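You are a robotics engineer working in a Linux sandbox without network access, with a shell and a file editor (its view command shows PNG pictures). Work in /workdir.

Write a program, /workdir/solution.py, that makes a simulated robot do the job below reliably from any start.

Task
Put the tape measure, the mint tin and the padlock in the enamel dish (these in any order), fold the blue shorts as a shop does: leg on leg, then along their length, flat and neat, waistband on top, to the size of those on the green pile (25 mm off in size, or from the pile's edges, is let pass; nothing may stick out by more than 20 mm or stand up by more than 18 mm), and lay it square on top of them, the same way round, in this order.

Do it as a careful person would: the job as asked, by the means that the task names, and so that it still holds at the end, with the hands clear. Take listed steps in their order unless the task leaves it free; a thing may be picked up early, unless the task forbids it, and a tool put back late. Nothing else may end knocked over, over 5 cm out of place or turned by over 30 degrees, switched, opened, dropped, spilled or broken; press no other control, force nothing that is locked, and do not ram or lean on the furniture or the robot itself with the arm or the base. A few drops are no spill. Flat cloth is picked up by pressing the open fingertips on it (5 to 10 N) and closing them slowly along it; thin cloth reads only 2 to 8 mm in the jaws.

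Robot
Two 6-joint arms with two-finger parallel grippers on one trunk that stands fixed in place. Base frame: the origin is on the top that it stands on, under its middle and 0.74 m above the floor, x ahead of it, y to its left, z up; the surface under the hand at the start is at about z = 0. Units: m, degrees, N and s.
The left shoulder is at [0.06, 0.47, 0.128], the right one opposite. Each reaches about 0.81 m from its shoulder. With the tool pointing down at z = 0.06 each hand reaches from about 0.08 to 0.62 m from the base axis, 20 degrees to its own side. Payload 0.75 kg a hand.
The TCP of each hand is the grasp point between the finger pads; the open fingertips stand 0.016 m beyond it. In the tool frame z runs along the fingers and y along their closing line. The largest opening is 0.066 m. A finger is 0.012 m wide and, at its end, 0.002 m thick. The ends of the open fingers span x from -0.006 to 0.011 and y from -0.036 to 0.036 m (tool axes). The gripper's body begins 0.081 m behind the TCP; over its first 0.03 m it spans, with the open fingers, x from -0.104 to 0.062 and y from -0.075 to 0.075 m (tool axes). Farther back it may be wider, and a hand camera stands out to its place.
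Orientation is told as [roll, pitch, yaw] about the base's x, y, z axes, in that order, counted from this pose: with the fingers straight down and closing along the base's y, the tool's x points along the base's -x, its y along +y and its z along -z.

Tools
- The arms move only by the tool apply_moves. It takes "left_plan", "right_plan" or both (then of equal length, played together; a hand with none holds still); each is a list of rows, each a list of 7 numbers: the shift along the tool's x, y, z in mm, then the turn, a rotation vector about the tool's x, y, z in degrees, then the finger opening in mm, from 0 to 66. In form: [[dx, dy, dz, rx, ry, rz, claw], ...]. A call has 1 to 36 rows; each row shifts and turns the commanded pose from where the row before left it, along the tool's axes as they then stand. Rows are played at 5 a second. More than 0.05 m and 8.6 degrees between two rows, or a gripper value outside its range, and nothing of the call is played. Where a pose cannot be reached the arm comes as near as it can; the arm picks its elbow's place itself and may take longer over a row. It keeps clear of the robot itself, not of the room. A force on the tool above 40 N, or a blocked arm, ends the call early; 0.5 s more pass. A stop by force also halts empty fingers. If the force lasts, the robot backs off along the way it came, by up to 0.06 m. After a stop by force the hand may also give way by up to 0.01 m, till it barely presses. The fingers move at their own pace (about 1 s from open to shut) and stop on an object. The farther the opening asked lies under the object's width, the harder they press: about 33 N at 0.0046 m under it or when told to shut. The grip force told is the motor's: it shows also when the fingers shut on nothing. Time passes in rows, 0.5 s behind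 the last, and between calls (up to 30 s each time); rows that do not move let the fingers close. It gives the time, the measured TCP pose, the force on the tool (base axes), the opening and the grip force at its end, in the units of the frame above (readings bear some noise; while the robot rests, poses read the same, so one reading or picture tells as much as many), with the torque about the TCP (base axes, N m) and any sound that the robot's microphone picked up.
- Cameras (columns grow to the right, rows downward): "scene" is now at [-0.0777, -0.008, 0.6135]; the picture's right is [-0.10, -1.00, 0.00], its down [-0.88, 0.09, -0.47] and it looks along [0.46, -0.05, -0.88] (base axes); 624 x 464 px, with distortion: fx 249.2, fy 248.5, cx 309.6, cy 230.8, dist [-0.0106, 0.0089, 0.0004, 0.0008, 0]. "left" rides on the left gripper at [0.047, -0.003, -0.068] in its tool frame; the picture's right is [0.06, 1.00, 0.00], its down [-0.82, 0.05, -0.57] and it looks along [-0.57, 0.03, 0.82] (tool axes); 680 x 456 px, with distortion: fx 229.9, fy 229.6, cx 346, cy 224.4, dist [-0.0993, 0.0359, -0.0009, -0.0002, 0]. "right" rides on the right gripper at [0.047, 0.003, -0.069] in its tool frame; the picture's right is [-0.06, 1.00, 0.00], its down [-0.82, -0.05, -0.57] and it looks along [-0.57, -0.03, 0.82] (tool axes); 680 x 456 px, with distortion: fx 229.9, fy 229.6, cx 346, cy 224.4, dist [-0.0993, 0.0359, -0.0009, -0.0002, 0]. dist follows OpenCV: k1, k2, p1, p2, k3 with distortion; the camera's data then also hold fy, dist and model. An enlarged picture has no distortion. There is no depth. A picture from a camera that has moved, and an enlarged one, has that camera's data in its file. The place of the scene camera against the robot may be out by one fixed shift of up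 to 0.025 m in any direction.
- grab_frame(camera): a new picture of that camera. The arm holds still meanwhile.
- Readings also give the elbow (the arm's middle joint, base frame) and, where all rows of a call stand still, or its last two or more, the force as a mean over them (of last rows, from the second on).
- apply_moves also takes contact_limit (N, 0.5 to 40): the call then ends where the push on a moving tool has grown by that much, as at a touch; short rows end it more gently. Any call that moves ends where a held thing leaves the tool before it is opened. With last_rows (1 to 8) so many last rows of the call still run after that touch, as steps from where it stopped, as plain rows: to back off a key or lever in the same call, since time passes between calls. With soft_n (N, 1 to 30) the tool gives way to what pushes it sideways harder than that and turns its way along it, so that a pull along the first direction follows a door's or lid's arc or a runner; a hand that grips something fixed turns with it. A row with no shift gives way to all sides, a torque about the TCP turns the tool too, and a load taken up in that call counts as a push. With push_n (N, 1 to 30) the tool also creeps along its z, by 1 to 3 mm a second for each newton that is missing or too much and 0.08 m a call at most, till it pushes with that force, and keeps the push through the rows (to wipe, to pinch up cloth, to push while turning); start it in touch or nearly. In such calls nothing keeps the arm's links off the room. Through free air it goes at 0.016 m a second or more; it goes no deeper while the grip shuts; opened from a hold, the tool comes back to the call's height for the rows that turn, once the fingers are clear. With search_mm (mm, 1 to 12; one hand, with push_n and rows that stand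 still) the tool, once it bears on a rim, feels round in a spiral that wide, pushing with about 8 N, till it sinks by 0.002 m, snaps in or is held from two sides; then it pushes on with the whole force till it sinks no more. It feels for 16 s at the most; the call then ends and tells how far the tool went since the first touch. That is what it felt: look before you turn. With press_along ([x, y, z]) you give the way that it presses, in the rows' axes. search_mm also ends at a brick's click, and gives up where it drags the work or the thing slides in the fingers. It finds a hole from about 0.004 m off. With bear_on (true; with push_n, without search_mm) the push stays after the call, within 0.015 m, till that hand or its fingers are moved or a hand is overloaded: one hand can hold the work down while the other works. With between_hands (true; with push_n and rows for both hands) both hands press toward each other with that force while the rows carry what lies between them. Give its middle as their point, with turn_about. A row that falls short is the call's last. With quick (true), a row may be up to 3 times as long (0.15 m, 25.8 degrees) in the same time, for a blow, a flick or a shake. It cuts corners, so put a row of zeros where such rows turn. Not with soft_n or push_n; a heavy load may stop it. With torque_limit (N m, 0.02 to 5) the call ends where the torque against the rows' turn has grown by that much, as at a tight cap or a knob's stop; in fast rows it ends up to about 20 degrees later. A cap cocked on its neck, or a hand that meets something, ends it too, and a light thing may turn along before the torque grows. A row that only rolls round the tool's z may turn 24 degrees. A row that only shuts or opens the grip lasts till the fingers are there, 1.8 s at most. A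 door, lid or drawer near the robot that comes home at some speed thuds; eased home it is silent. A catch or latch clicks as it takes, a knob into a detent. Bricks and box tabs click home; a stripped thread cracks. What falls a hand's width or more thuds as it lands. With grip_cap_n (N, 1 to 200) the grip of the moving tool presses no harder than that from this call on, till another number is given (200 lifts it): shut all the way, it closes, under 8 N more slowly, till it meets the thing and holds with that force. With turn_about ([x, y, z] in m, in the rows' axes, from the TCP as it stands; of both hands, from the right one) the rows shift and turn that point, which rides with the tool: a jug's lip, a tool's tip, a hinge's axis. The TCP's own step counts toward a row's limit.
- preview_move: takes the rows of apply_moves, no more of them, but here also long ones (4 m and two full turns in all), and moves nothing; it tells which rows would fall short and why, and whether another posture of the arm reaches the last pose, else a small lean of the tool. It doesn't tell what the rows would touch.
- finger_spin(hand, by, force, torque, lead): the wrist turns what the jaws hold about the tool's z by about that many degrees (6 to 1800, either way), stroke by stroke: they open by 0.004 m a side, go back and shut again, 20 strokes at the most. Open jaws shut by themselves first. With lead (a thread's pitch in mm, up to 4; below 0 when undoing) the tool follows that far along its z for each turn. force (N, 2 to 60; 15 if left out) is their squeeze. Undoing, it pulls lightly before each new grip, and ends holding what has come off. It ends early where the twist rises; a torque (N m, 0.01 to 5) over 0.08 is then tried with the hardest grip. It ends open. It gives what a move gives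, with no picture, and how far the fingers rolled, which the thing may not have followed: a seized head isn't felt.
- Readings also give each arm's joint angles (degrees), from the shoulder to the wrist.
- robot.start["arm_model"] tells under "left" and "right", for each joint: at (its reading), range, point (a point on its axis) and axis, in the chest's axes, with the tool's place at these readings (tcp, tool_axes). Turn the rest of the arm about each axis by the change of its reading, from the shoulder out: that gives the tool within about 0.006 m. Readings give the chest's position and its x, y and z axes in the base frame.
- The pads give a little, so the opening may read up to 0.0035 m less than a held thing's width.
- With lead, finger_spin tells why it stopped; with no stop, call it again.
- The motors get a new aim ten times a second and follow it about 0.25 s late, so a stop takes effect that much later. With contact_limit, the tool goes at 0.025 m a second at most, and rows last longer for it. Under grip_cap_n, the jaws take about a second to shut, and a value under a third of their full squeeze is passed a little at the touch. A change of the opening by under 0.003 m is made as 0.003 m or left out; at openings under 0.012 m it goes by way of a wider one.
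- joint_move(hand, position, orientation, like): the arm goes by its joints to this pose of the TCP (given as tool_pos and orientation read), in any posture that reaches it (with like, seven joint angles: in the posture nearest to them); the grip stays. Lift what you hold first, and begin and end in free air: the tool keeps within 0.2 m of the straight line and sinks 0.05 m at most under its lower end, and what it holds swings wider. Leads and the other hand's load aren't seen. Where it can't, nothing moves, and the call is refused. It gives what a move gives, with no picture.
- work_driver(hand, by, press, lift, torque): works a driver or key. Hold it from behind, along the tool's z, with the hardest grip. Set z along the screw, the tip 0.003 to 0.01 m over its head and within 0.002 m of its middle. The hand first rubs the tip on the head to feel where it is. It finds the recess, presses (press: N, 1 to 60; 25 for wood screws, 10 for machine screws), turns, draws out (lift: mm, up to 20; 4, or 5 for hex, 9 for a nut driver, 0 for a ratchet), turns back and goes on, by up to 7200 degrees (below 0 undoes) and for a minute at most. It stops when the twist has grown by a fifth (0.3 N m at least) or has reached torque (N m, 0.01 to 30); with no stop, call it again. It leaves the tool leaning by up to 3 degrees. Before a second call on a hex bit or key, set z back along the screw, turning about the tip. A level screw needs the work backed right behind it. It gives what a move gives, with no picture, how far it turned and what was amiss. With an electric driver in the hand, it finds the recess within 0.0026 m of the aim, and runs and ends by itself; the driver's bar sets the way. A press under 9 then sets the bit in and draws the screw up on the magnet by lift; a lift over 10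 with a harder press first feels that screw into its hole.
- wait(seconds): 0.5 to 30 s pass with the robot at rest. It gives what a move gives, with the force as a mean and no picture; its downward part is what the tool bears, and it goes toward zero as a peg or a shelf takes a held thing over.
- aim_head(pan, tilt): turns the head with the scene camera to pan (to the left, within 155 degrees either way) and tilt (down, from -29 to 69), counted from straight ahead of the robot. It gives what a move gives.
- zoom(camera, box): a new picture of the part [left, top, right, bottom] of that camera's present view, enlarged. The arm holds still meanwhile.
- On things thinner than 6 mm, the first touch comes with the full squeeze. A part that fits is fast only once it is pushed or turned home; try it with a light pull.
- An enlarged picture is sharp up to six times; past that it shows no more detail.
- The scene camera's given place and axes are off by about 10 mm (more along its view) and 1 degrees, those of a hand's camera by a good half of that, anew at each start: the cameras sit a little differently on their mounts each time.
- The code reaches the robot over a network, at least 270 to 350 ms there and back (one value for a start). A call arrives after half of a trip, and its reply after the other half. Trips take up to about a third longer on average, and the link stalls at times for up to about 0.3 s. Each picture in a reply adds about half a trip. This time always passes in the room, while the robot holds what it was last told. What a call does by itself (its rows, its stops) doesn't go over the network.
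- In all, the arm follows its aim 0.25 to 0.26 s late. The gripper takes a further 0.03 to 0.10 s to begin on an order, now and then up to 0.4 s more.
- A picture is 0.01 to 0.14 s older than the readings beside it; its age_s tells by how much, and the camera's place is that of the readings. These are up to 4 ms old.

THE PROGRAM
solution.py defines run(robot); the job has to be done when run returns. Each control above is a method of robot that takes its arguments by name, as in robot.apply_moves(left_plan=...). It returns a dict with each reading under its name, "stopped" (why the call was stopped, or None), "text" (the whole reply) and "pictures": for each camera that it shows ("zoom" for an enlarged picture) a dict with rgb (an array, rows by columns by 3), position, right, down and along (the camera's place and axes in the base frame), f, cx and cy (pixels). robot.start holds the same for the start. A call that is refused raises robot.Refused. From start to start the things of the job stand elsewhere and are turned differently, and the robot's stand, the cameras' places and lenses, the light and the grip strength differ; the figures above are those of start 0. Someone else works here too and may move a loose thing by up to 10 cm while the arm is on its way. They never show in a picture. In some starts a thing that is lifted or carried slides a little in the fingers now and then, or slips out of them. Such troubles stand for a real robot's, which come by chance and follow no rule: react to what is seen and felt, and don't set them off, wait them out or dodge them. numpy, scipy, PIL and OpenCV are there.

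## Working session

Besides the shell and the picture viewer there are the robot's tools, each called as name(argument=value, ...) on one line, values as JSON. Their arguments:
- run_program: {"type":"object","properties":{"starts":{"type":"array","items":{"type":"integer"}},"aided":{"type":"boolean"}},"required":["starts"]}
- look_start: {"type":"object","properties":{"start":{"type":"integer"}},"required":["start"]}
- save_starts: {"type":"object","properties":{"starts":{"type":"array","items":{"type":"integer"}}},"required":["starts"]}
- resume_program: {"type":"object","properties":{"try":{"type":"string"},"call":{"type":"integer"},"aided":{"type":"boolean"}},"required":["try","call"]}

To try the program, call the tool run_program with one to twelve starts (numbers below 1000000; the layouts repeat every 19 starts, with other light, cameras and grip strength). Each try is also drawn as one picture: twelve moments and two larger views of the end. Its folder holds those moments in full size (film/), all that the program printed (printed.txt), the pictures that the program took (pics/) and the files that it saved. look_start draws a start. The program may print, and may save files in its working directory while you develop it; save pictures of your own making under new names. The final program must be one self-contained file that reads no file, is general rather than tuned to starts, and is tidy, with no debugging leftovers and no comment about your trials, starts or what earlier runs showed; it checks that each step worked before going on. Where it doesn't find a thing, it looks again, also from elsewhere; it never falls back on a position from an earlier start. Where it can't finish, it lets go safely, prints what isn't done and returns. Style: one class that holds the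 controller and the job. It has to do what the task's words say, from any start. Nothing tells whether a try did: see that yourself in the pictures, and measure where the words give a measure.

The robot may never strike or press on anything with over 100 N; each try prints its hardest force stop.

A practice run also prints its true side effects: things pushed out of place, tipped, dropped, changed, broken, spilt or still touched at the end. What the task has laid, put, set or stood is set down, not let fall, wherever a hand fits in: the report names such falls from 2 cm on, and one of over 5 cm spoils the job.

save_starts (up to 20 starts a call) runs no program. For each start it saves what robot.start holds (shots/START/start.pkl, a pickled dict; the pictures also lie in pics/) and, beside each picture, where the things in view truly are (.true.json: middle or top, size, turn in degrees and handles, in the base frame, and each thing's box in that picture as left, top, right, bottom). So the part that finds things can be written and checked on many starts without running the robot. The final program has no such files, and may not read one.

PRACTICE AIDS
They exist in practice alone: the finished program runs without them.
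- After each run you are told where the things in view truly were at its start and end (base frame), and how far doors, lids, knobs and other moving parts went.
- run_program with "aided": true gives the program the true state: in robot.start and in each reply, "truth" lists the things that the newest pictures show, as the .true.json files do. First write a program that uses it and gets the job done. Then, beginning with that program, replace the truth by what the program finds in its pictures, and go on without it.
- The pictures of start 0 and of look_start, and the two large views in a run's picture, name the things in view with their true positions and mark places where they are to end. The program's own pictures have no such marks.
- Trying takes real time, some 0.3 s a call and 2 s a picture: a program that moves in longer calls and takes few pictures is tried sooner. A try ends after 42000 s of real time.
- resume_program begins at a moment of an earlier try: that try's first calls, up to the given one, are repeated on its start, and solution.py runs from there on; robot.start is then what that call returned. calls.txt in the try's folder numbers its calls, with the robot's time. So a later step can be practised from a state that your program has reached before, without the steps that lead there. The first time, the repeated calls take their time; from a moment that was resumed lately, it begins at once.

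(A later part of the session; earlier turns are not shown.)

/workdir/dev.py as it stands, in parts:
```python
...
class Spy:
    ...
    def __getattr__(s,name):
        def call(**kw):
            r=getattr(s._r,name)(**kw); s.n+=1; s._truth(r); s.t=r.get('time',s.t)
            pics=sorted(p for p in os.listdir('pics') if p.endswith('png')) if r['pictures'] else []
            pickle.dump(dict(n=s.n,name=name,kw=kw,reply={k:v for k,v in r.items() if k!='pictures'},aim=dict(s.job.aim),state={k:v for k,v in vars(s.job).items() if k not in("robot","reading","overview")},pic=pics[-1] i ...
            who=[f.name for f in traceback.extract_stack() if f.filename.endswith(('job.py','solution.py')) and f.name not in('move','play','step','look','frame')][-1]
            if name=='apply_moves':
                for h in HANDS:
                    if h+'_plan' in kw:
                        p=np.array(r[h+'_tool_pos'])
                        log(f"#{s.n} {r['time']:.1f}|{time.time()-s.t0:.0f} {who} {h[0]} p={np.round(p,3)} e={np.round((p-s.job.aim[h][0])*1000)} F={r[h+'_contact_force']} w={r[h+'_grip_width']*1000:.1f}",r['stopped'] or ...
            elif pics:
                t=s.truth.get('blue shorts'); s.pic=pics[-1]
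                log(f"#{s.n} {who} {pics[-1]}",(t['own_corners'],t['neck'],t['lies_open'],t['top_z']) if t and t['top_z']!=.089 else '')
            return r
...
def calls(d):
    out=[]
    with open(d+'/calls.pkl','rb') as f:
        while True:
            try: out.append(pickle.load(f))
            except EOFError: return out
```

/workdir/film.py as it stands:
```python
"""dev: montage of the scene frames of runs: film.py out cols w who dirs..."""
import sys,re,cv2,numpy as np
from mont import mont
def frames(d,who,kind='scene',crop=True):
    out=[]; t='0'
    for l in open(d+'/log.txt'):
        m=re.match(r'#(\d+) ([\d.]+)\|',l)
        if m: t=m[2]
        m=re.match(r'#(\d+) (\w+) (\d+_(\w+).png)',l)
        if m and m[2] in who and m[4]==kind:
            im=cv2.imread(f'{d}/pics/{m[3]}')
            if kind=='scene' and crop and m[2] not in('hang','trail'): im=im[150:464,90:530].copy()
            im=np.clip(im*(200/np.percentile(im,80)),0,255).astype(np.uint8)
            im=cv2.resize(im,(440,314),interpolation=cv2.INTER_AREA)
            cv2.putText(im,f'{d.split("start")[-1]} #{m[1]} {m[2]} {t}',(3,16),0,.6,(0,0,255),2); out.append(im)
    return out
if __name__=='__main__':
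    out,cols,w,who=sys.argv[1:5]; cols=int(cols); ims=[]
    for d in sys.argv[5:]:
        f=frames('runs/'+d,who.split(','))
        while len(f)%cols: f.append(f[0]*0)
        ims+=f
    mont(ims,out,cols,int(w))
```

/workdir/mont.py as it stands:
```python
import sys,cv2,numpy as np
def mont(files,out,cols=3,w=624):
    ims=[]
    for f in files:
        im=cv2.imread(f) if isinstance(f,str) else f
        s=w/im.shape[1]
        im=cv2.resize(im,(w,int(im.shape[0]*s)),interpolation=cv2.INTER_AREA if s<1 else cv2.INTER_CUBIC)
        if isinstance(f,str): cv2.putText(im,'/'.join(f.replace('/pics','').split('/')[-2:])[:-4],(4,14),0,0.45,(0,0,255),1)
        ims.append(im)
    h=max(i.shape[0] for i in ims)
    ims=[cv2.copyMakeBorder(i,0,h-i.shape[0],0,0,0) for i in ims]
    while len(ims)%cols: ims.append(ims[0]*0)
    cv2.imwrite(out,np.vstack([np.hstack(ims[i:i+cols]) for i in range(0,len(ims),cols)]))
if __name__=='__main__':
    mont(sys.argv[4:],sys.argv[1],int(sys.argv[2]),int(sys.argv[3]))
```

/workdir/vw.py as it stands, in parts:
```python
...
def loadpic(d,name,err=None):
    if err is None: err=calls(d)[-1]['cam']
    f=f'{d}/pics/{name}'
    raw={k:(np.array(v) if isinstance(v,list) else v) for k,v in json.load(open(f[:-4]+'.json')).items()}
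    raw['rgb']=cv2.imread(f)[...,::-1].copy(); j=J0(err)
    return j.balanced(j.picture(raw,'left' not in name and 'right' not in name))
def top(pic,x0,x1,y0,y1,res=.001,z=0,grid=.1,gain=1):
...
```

View /workdir/v/a.png

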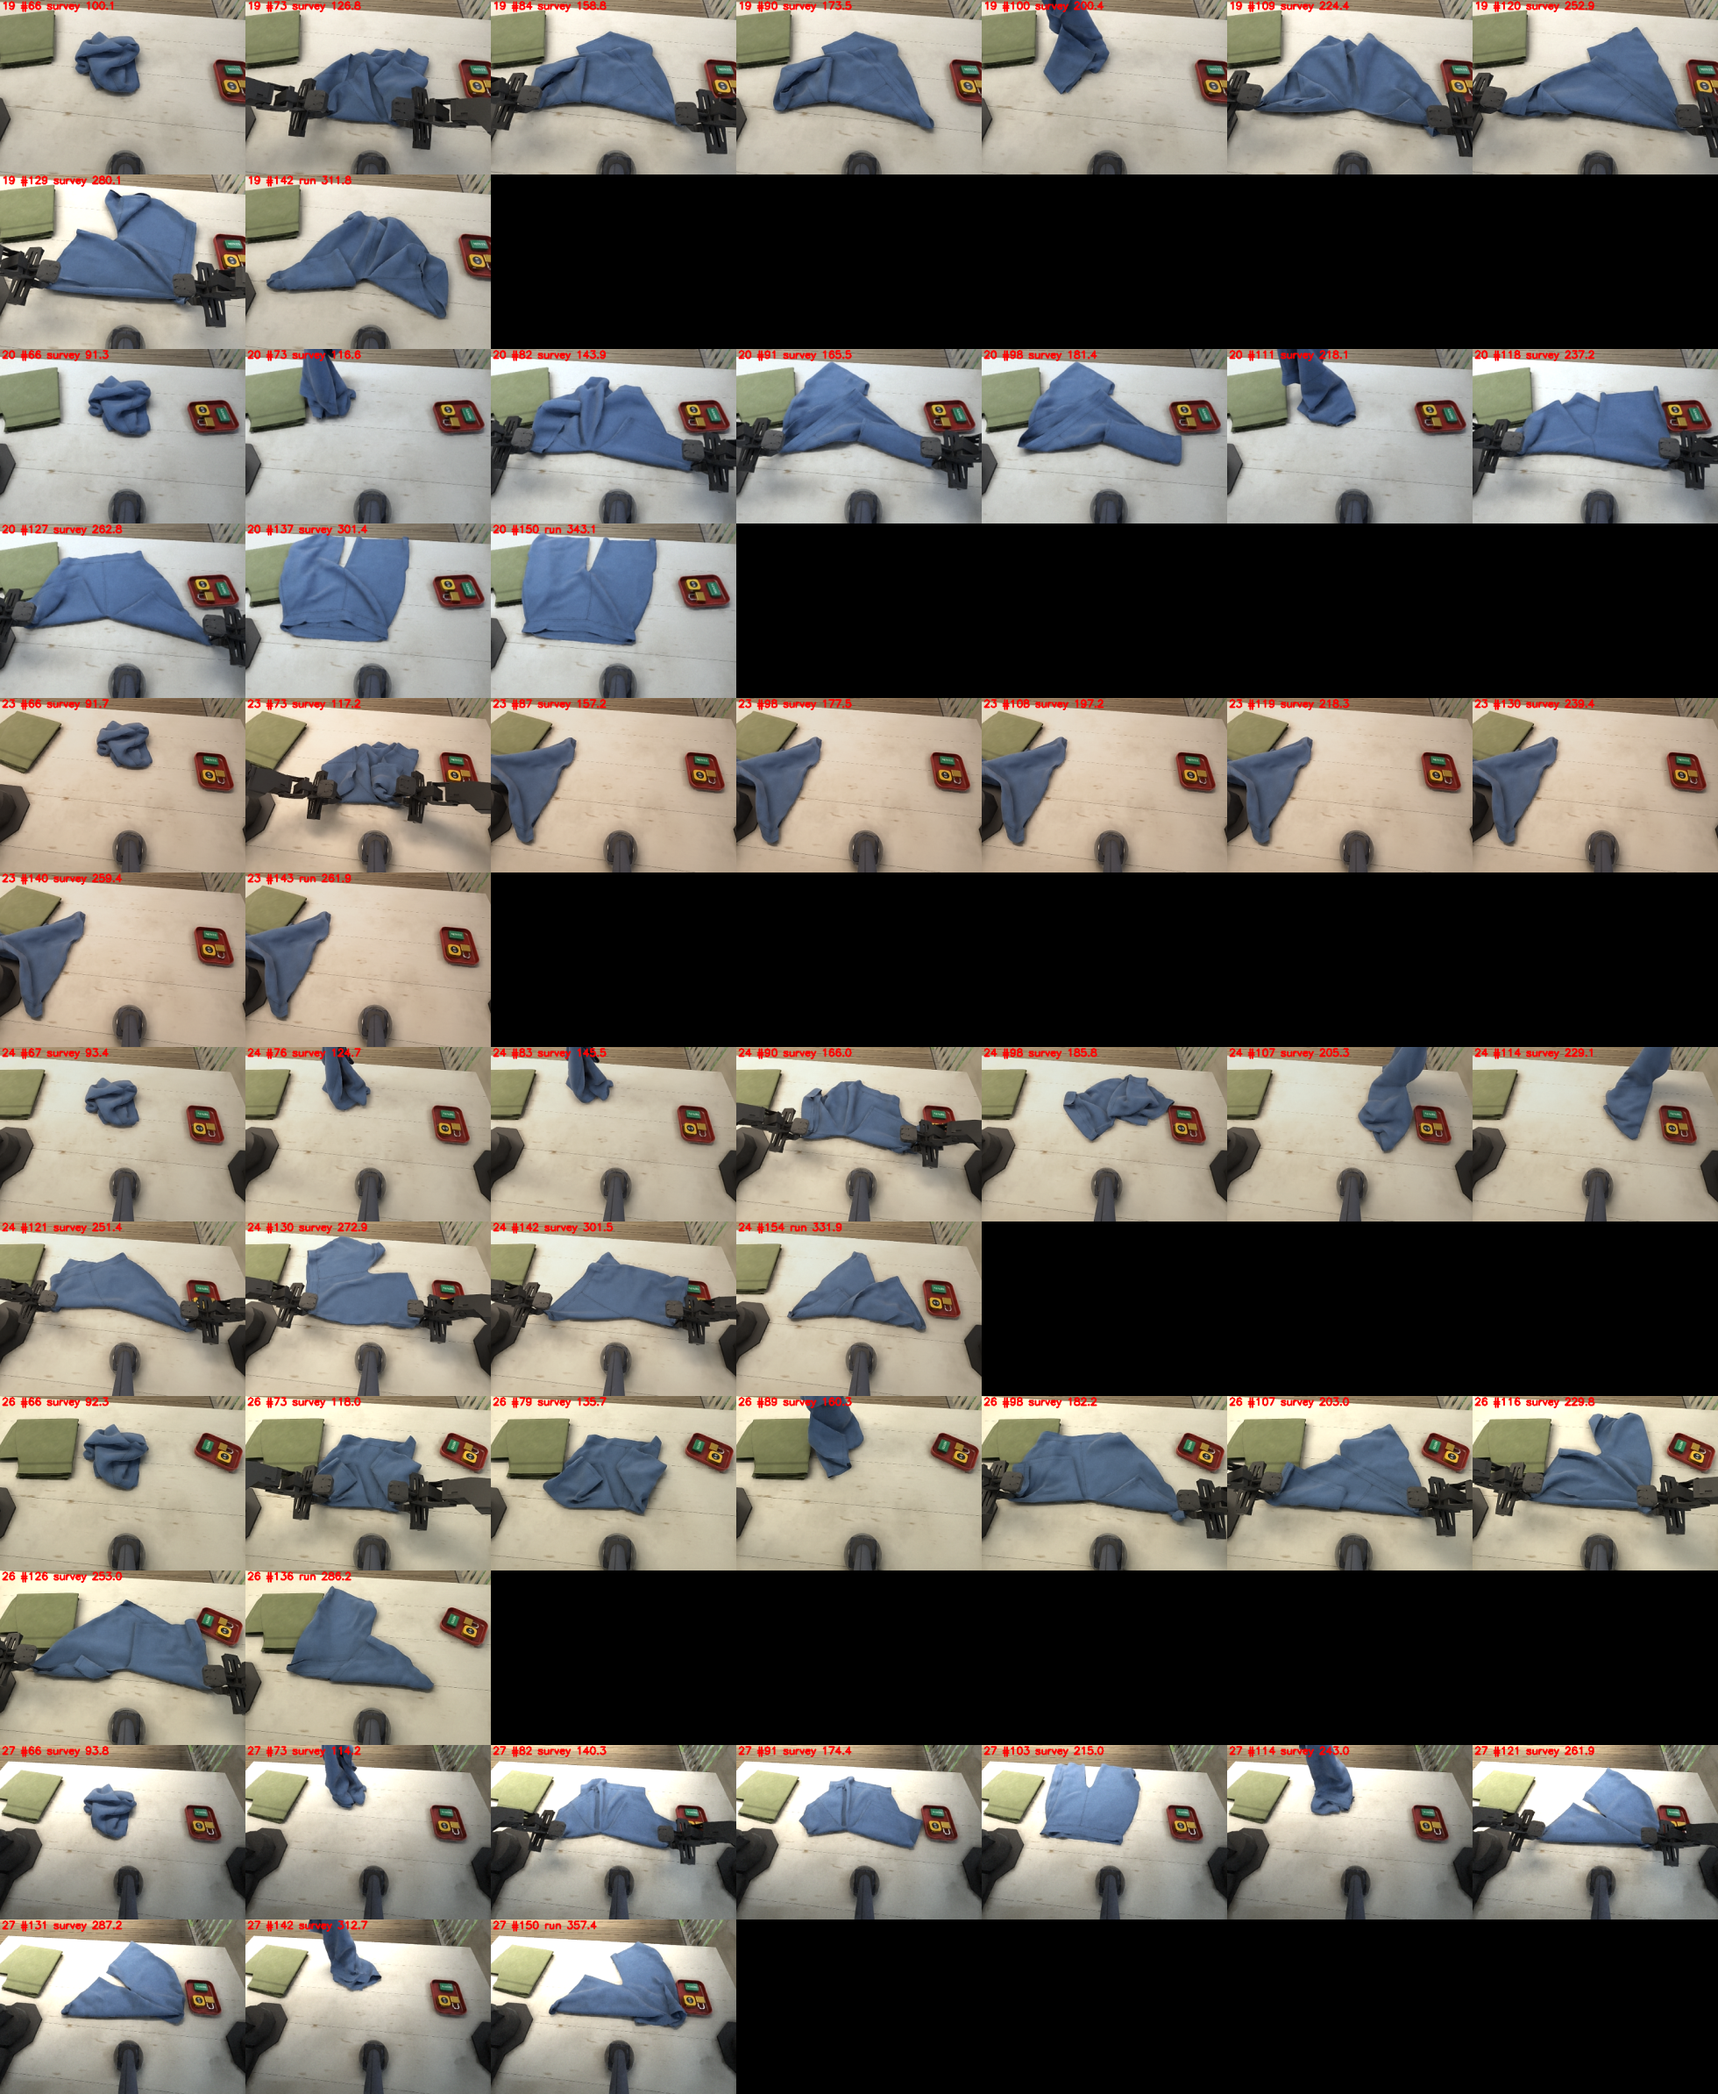

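View /workdir/v/b.png

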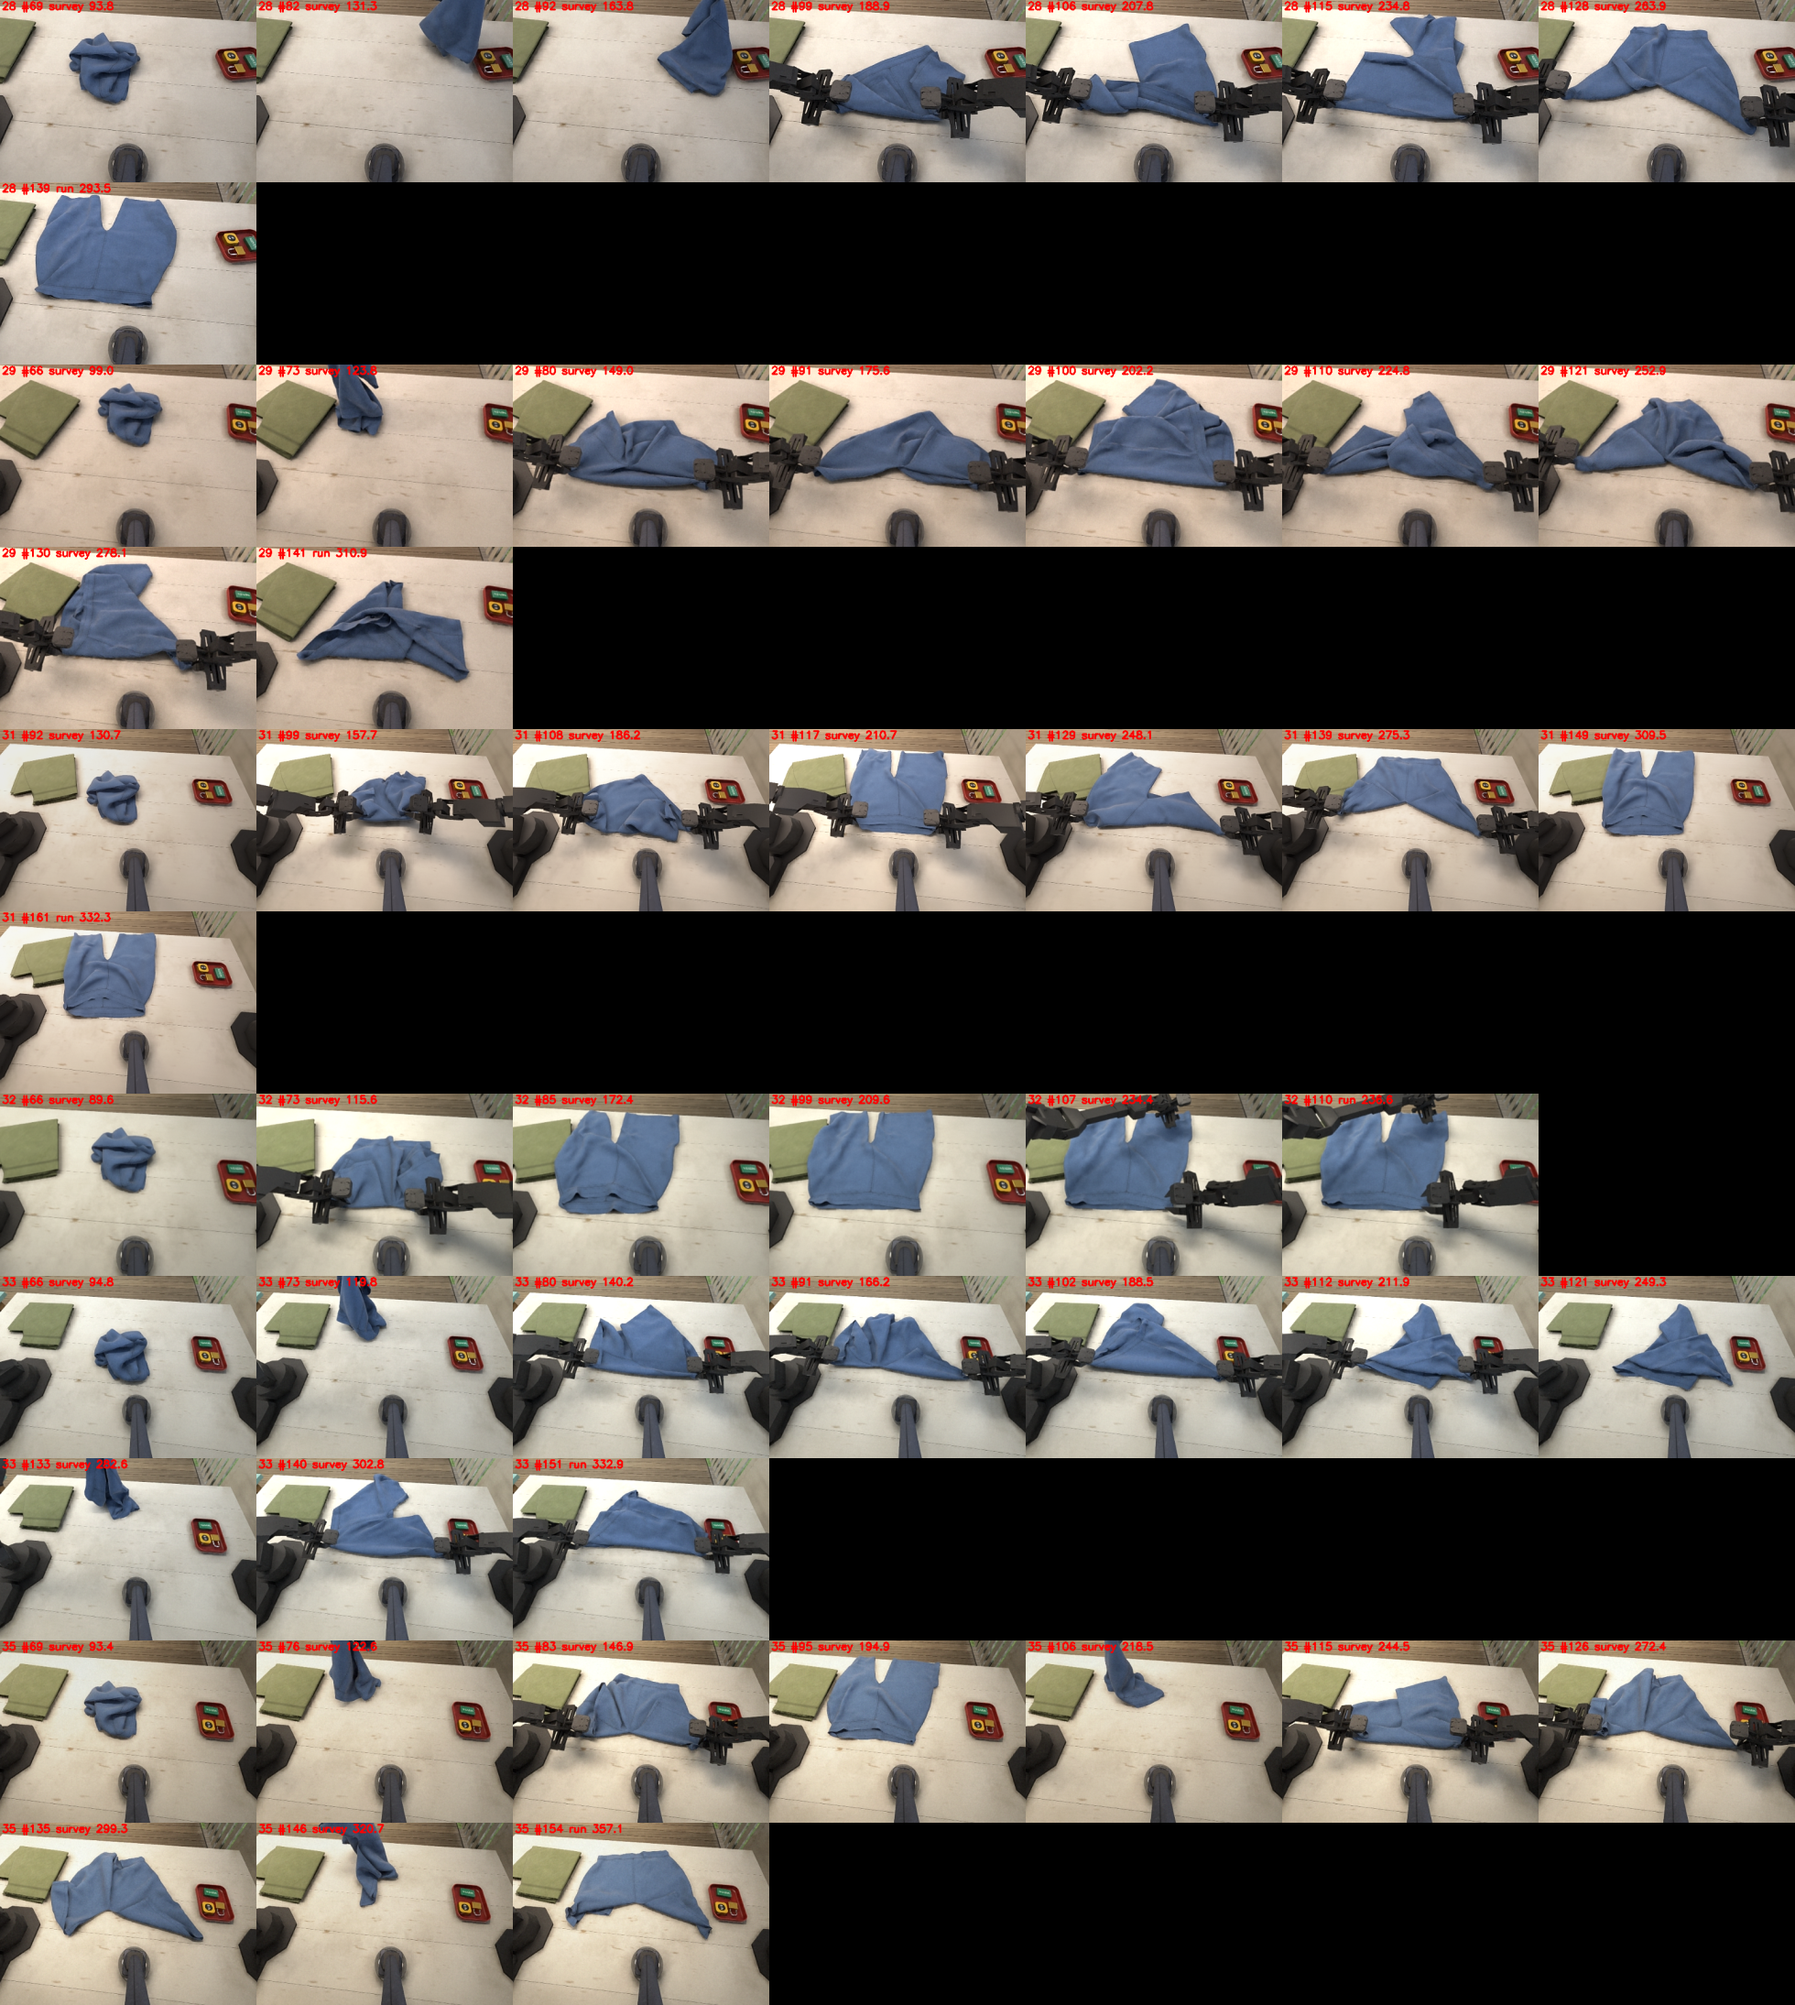

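```bash
cd /workdir && sed -n '/^#66 /,$p' runs/011_start32/log.txt | sed 's/ F=\[[^]]*\]//' | cut -c1-190 | grep -v "stitching_along\|scene.png"
```

```text
#67 survey 081_zoom.png 
  area 0.21
  fits [((array([ 0.1753, -0.1364]), 37.95533196138849), 0.2616169336075448), ((array([0.0655, 0.0454]), -24.14000953417421), 0.12913601920669582), ((array([ 0.1863, -0.0482]), -6.6321547504
#68 96.9|318 pinch l p=[0.374 0.167 0.033] e=[ 2. -2.  8.] w=39.7 
#68 96.9|318 pinch r p=[ 0.366 -0.028  0.032] e=[-3.  4.  7.] w=39.4 
#69 104.5|828 pinch l p=[0.376 0.168 0.032] e=[ 4. -1.  7.] w=7.0 
#69 104.5|828 pinch r p=[ 0.367 -0.028  0.024] e=[-1.  4. -1.] w=5.4 
#70 109.4|1042 carry l p=[0.386 0.14  0.519] e=[-4. -3. -9.] w=4.1 
#70 109.4|1042 carry r p=[ 0.388 -0.061  0.516] e=[ -2.   4. -11.] w=1.9 
  > hang [] (0.23386605974131836, 0.387)
#72 115.6|1257 carry l p=[0.141 0.163 0.028] e=[ 7. -1.  1.] w=4.6 
#72 115.6|1257 carry r p=[ 0.139 -0.08   0.031] e=[6. 4. 5.] w=1.9 
#74 survey 090_zoom.png ([[0.349, -0.167, 0.042], [0.307, 0.178, 0.023], [0.391, 0.148, 0.001], [0.431, -0.133, 0.01]], [0.433, 0.03, 0.028], 0.45, 0.06)
  area 0.38
  oracle True real>0.007: 88
  > find_waistband [] [array([ 0.4312, -0.1393]), array([0.4263, 0.1613])]
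#77 132.1|1605 pinch l p=[0.416 0.156 0.02 ] e=[6. 5. 1.] w=36.2 
#77 132.1|1605 pinch r p=[ 0.419 -0.13   0.026] e=[ 4. -1.  6.] w=36.2 
#78 139.3|1775 pinch l p=[0.413 0.151 0.018] e=[ 2. -0. -1.] w=0.0 
#78 139.3|1775 pinch r p=[ 0.415 -0.129  0.025] e=[0. 1. 5.] w=4.1 
#79 141.9|1836 pinch l p=[0.415 0.156 0.021] e=[5. 5. 2.] w=55.9 
#80 145.4|1933 pinch l p=[0.412 0.15  0.018] e=[ 1. -1. -1.] w=3.2 
#81 148.9|2008 carry l p=[0.386 0.175 0.525] e=[-5. -2. -4.] w=3.2 
#81 148.9|2008 carry r p=[ 0.392 -0.1    0.521] e=[ 1. -1. -7.] w=3.8 
  > hang [] (0.28567573778651584, 0.46499999999999997)
  > folding_lane [] 0.135
#83 156.4|2142 carry l p=[0.14  0.284 0.03 ] e=[7. 3. 2.] w=3.0 
#83 156.4|2142 carry r p=[ 0.137 -0.013  0.029] e=[ 2. -1.  1.] w=3.8 
#84 172.4|2411 park l p=[0.218 0.658 0.236] e=[-2. -2. -4.] w=30.2 
#84 172.4|2411 park r p=[ 0.297 -0.519  0.294] e=[-3.  1. -6.] w=29.7 
#86 survey 106_zoom.png ([[0.58, -0.117, 0.016], [0.536, 0.309, 0.001], [0.138, 0.276, 0.01], [0.14, -0.02, 0.016]], [0.112, 0.144, 0.003], 0.77, 0.051)
  area 0.78
  fits [((array([0.1121, 0.1353]), 3.1190817765708054), 0.10984525300114414), ((array([0.0591, 0.1297]), -36.516048126708675), 0.16350865163159017), ((array([0.1373, 0.0121]), -21.1806419027
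  oracle True real>0.007: 64
  > find_waistband [] [array([0.1249, 0.3016]), array([ 0.139 , -0.0233])]
#91 183.1|2448 pinch l p=[0.147 0.294 0.02 ] e=[5. 3. 1.] w=34.3 
#91 183.1|2448 pinch r p=[ 0.158 -0.011  0.023] e=[3. 0. 3.] w=35.6 
#92 190.7|2656 pinch l p=[0.147 0.292 0.02 ] e=[6. 1. 1.] w=2.7 
#92 190.7|2656 pinch r p=[ 0.152 -0.01   0.022] e=[-2.  1.  3.] w=2.4 
#93 194.5|2743 carry l p=[0.384 0.187 0.526] e=[-6. -3. -3.] w=2.7 
#93 194.5|2743 carry r p=[ 0.389 -0.11   0.521] e=[-2.  2. -7.] w=2.2 
#95 196.0|2770 carry l p=[0.387 0.209 0.525] e=[-4. -6. -5.] w=2.7 
#95 196.0|2770 carry r p=[ 0.393 -0.13   0.518] e=[  2.   7. -11.] w=2.2 
  > hang [] (0.3504716603821324, 0.46499999999999997)
  > folding_lane [] 0.135
#97 202.7|2891 carry l p=[0.139 0.317 0.031] e=[6. 3. 4.] w=2.4 
#97 202.7|2891 carry r p=[ 0.137 -0.044  0.03 ] e=[ 3. -0.  3.] w=2.2 
#98 209.6|2944 park l p=[0.219 0.659 0.239] e=[-1. -1. -1.] w=30.0 
#98 209.6|2944 park r p=[ 0.297 -0.518  0.296] e=[-3.  2. -4.] w=30.2 
#100 survey 123_zoom.png ([[0.616, -0.099, 0.015], [0.543, 0.348, 0.002], [0.128, 0.3, 0.017], [0.139, -0.036, 0.01]], [0.124, 0.161, 0.002], 0.84, 0.058)
  area 0.85
  fits [((array([0.1219, 0.1389]), 4.215995979727325), 0.09711276505376217), ((array([0.0703, 0.1113]), -33.87172973399099), 0.17903138845519506), ((array([ 0.1562, -0.0016]), -19.8903578896
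#101 216.2|2968 pinch l p=[ 0.54  -0.072  0.014] e=[ 4.  8. -0.] w=30.0 
#101 216.2|2968 pinch r p=[ 0.162 -0.038  0.022] e=[ 3. -1.  7.] w=30.0 
#102 219.6|3045 pinch l p=[ 0.543 -0.076  0.014] e=[ 7.  3. -1.] w=0.0 
#102 219.6|3045 pinch r p=[ 0.164 -0.036  0.023] e=[5. 1. 7.] w=3.2 
#103 222.4|3108 pinch l p=[ 0.542 -0.073  0.014] e=[ 5.  6. -1.] w=50.5 
#104 230.0|3294 pinch l p=[ 0.543 -0.076  0.014] e=[ 7.  3. -1.] w=6.2 
#105 231.7|3328 carry l p=[ 0.53  -0.049  0.034] e=[  32. -385.    9.] w=1.9 
#105 231.7|3328 carry r p=[ 0.159 -0.024  0.036] e=[  26. -308.   13.] w=3.0 
#106 234.4|3368 park l p=[ 0.529 -0.046  0.064] e=[ 309. -706. -176.] w=29.7 
#106 234.4|3368 park r p=[ 0.157 -0.027  0.059] e=[-143.  493. -241.] w=29.7 
#108 survey 133_zoom.png ([[0.607, -0.108, 0.015], [0.543, 0.348, 0.002], [0.129, 0.3, 0.017], [0.141, -0.027, 0.012]], [0.123, 0.162, 0.002], 0.83, 0.058)
  area 0.75
  fits [((array([0.1107, 0.1421]), 3.2598151199037675), 0.11445998244783898), ((array([0.0516, 0.1188]), -35.09848772423026), 0.15724442739662212), ((array([ 0.176 , -0.0135]), -19.691325078
STOP regress
#109 236.6|3377 park l p=[ 0.529 -0.046  0.09 ] e=[ 309. -706. -150.] w=29.7 
#109 236.6|3377 park r p=[ 0.158 -0.027  0.063] e=[-142.  493. -237.] w=29.7 
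pile (array([0.2406, 0.2977]), 15.820841963655333)
```

```bash
cd /workdir && export OMP_NUM_THREADS=1 && python3 - <<'E'
from dev import *
import glob,re
for d in sorted(glob.glob('runs/011_*')):
    for c in calls(d):
        t=c['reply']['text']
        if c['name']=='apply_moves' and (c['reply']['stopped'] or 'out of reach' in t):
            print(d[-2:],c['n'],t.split('\n')[0][:230])
E
python3 - <<'E'
import sys; sys.path.insert(0,'/workdir')
from vw import *
ims=[]
for s,n in [(20,137),(20,150),(27,103),(28,139),(31,149),(31,161),(32,85),(32,99),(35,95)]:
    d=f'/workdir/runs/011_start{s}'; C=calls(d); c=C[n] if n<len(C) and C[n]['pic'] else C[n-1]
    p=loadpic(d,c['pic'],c['cam']); im=top(p,.05,.7,-.25,.47,.0012,.005,.1,200/np.percentile(p['raw']['rgb'],85))
    t=[t for t in c['reply']['truth'] if t['name']=='blue shorts'][0]
    for q in t['own_corners']+[t['neck']]: cv2.circle(im,(int((.47-q[1])/.0012),int((.7-q[0])/.0012)),4,(0,255,255),1)
    cv2.putText(im,f'{s} #{n} {t["lies_open"]} top {t["top_z"]}',(60,20),0,.6,(0,0,255),2); ims.append(im)
from mont import mont
mont(ims,'/workdir/v/a.png',3,600)
E
```

```text
19 88 time: 167.1
19 108 time: 224.4
20 81 time: 143.9
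20 87 time: 155.1
20 96 time: 174.3
20 126 time: 262.8
23 72 time: 117.2
24 78 time: 130.7
24 95 time: 176.4
24 96 time: 180.4
24 109 time: 213.0
24 120 time: 251.4
26 77 time: 123.3
26 125 time: 253.0
28 77 time: 116.7
28 127 time: 263.9
29 120 time: 252.9
31 42 time: 62.1
31 70 time: 104.8
31 98 time: 157.7
31 138 time: 275.3
32 105 time: 231.7
32 106 time: 234.4
32 109 time: 236.6
33 90 time: 166.2
33 137 time: 296.4
33 150 time: 332.9
```

View /workdir/v/a.png

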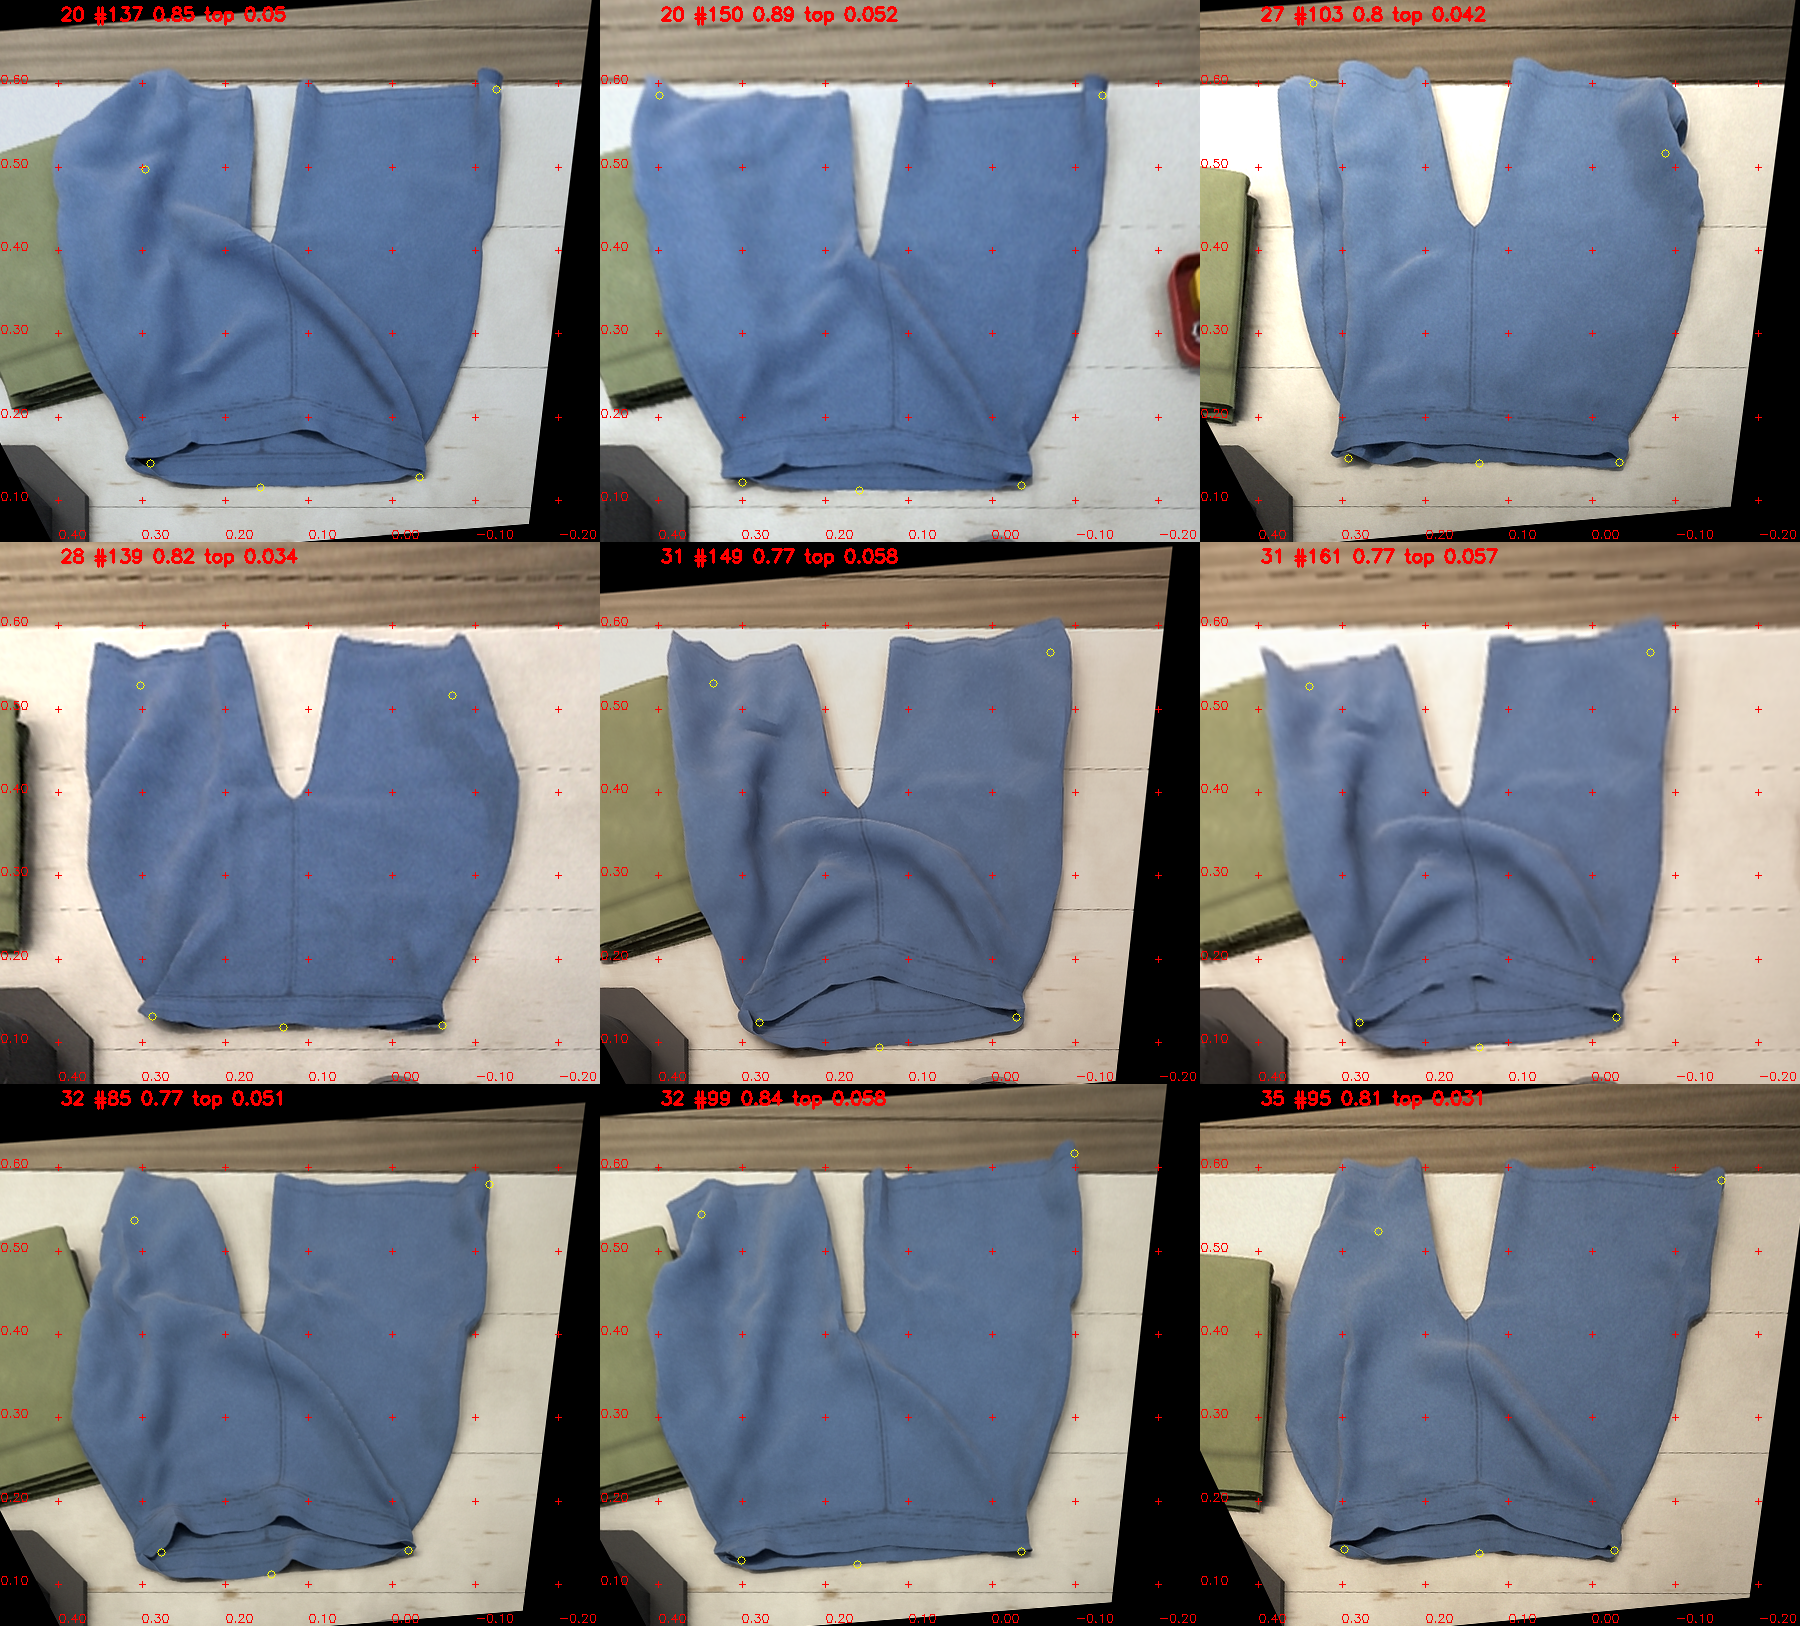

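```bash
cd /workdir && export OMP_NUM_THREADS=1
python3 - <<'E'
from dev import *
import glob,re
for d in sorted(glob.glob('runs/011_*')):
    for c in calls(d):
        t=c['reply']['text']
        if c['name']=='apply_moves' and (c['reply']['stopped'] or 'out of reach' in t):
            L=[l for l in t.split('\n') if not re.match(r'(time|left_|right_|chest|head)',l)]
            n=len(c['kw'].get('left_plan') or c['kw']['right_plan'])
            print(d[-2:],c['n'],n,' '.join(L)[:200])
C=calls('runs/011_start32')
for n in (84,105): print(C[n-1]['reply']['text'])
E
```

```text
19 88 18 left hand out of reach, approached as far as the arm can: row 15 (row 15: the arm is stretched; short by 0.005 m and 0.0 degrees) left joints allow a turn about the tool's z of: [130.0, -210.0]
19 108 24 left hand out of reach, approached as far as the arm can: row 24 (row 24: the arm would meet the robot's body; short by 0.005 m and 0.0 degrees) left joints allow a turn about the tool's z of: [0.0, 0
20 81 25 left hand out of reach, approached as far as the arm can: row 25 (row 25: the arm would meet the robot's body; short by 0.01 m and 0.0 degrees) left joints allow a turn about the tool's z of: [10.0, 0
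20 87 6 left joints allow a turn about the tool's z of: [140.0, -200.0] stopped in row 5 (left hand): the held thing left the tool; the commanded pose is now the measured one
20 96 19 right joints allow a turn about the tool's z of: [180.0, -160.0] stops so far: 1, the hardest at 40 N stopped in row 19 (right hand): the force on the tool passed its limit at 40 N (the readings are f
20 126 26 left hand out of reach, approached as far as the arm can: row 26 (row 26: the arm would meet the robot's body; short by 0.018 m and 1.0 degrees) left joints allow a turn about the tool's z of: [0.0, -
23 72 24 right hand out of reach, approached as far as the arm can: row 24 (row 24: the arm can't take that pose from this posture; short by 0.028 m and 2.0 degrees) left joints allow a turn about the tool's z
24 78 23 right hand out of reach, approached as far as the arm can: row 20 (row 20: the arm is stretched; short by 0.006 m and 1.0 degrees) right joints allow a turn about the tool's z of: [230.0, -120.0]
24 95 6 left joints allow a turn about the tool's z of: [90.0, -250.0] right joints allow a turn about the tool's z of: [210.0, -130.0] stopped in row 5 (right hand): the held thing left the tool; the command
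24 96 13 left joints allow a turn about the tool's z of: [120.0, -220.0] right joints allow a turn about the tool's z of: [210.0, -130.0] stopped in row 13 (right hand): the held thing left the tool; the comma
24 109 28 left hand out of reach, approached as far as the arm can: row 25 (row 25: the arm is stretched; short by 0.005 m and 1.0 degrees) left joints allow a turn about the tool's z of: [140.0, -200.0]
24 120 24 left hand out of reach, approached as far as the arm can: row 24 (row 24: the arm would meet the robot's body; short by 0.01 m and 0.0 degrees) left joints allow a turn about the tool's z of: [10.0, 0
26 77 17 right hand out of reach, approached as far as the arm can: row 1 (row 1: the arm can't take that pose from this posture; short by 0.0 m and 3.0 degrees) right joints allow a turn about the tool's z of
26 125 25 left hand out of reach, approached as far as the arm can: row 25 (row 25: the arm would meet the robot's body; short by 0.012 m and 1.0 degrees) left joints allow a turn about the tool's z of: [0.0, -
28 77 25 left joints allow a turn about the tool's z of: [120.0, -230.0] right joints allow a turn about the tool's z of: [220.0, -120.0] stopped in row 15 (left hand): the held thing left the tool; the comman
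28 127 25 left hand out of reach, approached as far as the arm can: row 25 (row 25: the arm would meet the robot's body; short by 0.036 m and 2.0 degrees) left joints allow a turn about the tool's z of: [0.0, -
29 120 25 left hand out of reach, approached as far as the arm can: row 25 (row 25: the arm would meet the robot's body; short by 0.031 m and 2.0 degrees) left joints allow a turn about the tool's z of: [0.0, -
31 42 17 right joints allow a turn about the tool's z of: [210.0, -130.0] stopped in row 8 (right hand): the held thing left the tool; the commanded pose is now the measured one
31 70 10 right joints allow a turn about the tool's z of: [160.0, -180.0] stopped in row 9 (right hand): the held thing left the tool; the commanded pose is now the measured one
31 98 24 right hand out of reach, approached as far as the arm can: row 23 (row 23: the arm can't take that pose from this posture; short by 0.02 m and 1.0 degrees) left joints allow a turn about the tool's z 
31 138 26 left hand out of reach, approached as far as the arm can: row 26 (row 26: the arm would meet the robot's body; short by 0.028 m and 2.0 degrees) left joints allow a turn about the tool's z of: [0.0, -
32 105 20 right hand out of reach, approached as far as the arm can: row 4 (row 4: joint 6 at its end (1 is at the shoulder); short by 0.005 m and 2.0 degrees) left joints allow a turn about the tool's z of: [1
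32 106 26 right hand out of reach, approached as far as the arm can: row 4 (row 4: the arm can't take that pose from this posture; short by 0.009 m and 0.0 degrees) left joints allow a turn about the tool's z o
32 109 23 right hand out of reach, approached as far as the arm can: row 1 (row 1: the arm can't take that pose from this posture; short by 0.023 m and 0.0 degrees) left joints allow a turn about the tool's z o
33 90 25 left hand out of reach, approached as far as the arm can: row 25 (row 25: the arm would meet the robot's body; short by 0.009 m and 0.0 degrees) left joints allow a turn about the tool's z of: [0.0, -
33 137 15 right hand out of reach, approached as far as the arm can: row 15 (row 15: the arm is stretched; short by 0.006 m and 0.0 degrees) left joints allow a turn about the tool's z of: [110.0, -230.0] right
33 150 27 right hand out of reach, approached as far as the arm can: row 1 (row 1: the arm can't take that pose from this posture; short by 0.0 m and 3.0 degrees) left joints allow a turn about the tool's z of:
time: 172.4
left_tool_pos: [0.218, 0.658, 0.2359]
left_orientation: [-1.2, 0.2, 49.2]
left_contact_force: [-1.7, -1.1, -2.7]
left_torque: [0.02, -0.04, -0.05]
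left_grip_width: 0.0302
left_grasp_force: 0.0
left_joint angles: [-50.9, -21.3, 0.0, 110.1, 1.2, 91.5, -1.7]
left_elbow: [0.0261, 0.4281, 0.4291]
right_tool_pos: [0.2967, -0.5189, 0.2943]
right_orientation: [0.6, 0.8, -11.4]
right_contact_force: [-1.9, 0.9, -3.4]
right_torque: [0.01, -0.02, -0.01]
right_grip_width: 0.0297
right_grasp_force: 0.0
right_joint angles: [-12.2, -20.4, 0.0, 98.1, 0.6, 103.1, -0.7]
right_elbow: [0.0117, -0.4601, 0.4302]
left joints allow a turn about the tool's z of: [170.0, -170.0]
right joints allow a turn about the tool's z of: [170.0, -170.0]
chest position: [-0.0001, -0.0, 0.1281]
chest axes: [[1.0, 0.0, 0.0], [0.0, 1.0, 0.0], [0.0, 0.0, 1.0]]
head pan, tilt: [4.9, 52.0]
time: 231.7
left_tool_pos: [0.5298, -0.0489, 0.0342]
left_orientation: [32.9, -34.1, -96.5]
left_contact_force: [5.2, -6.1, -1.9]
left_torque: [0.05, 0.08, -0.02]
left_grip_width: 0.0019
left_grasp_force: 25.0
left_joint angles: [48.0, 51.5, 0.0, 56.9, -1.0, 25.6, -37.5]
left_elbow: [0.2418, 0.2681, 0.2678]
right_tool_pos: [0.1593, -0.0235, 0.0362]
right_orientation: [-13.7, -43.8, 99.4]
right_contact_force: [1.9, 2.6, -3.6]
right_torque: [0.04, 0.04, -0.01]
right_grip_width: 0.003
right_grasp_force: 25.9
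right_joint angles: [76.4, 12.7, 0.0, 127.7, 156.4, 6.3, -173.0]
right_elbow: [0.0891, -0.35, 0.408]
right hand out of reach, approached as far as the arm can: row 4 (row 4: joint 6 at its end (1 is at the shoulder); short by 0.005 m and 2.0 degrees)
left joints allow a turn about the tool's z of: [140.0, -210.0]
right joints allow a turn about the tool's z of: [360.0, 0.0]
chest position: [-0.0001, -0.0, 0.1281]
chest axes: [[1.0, 0.0, 0.0], [0.0, 1.0, 0.0], [0.0, 0.0, 1.0]]
head pan, tilt: [4.9, 52.0]
```

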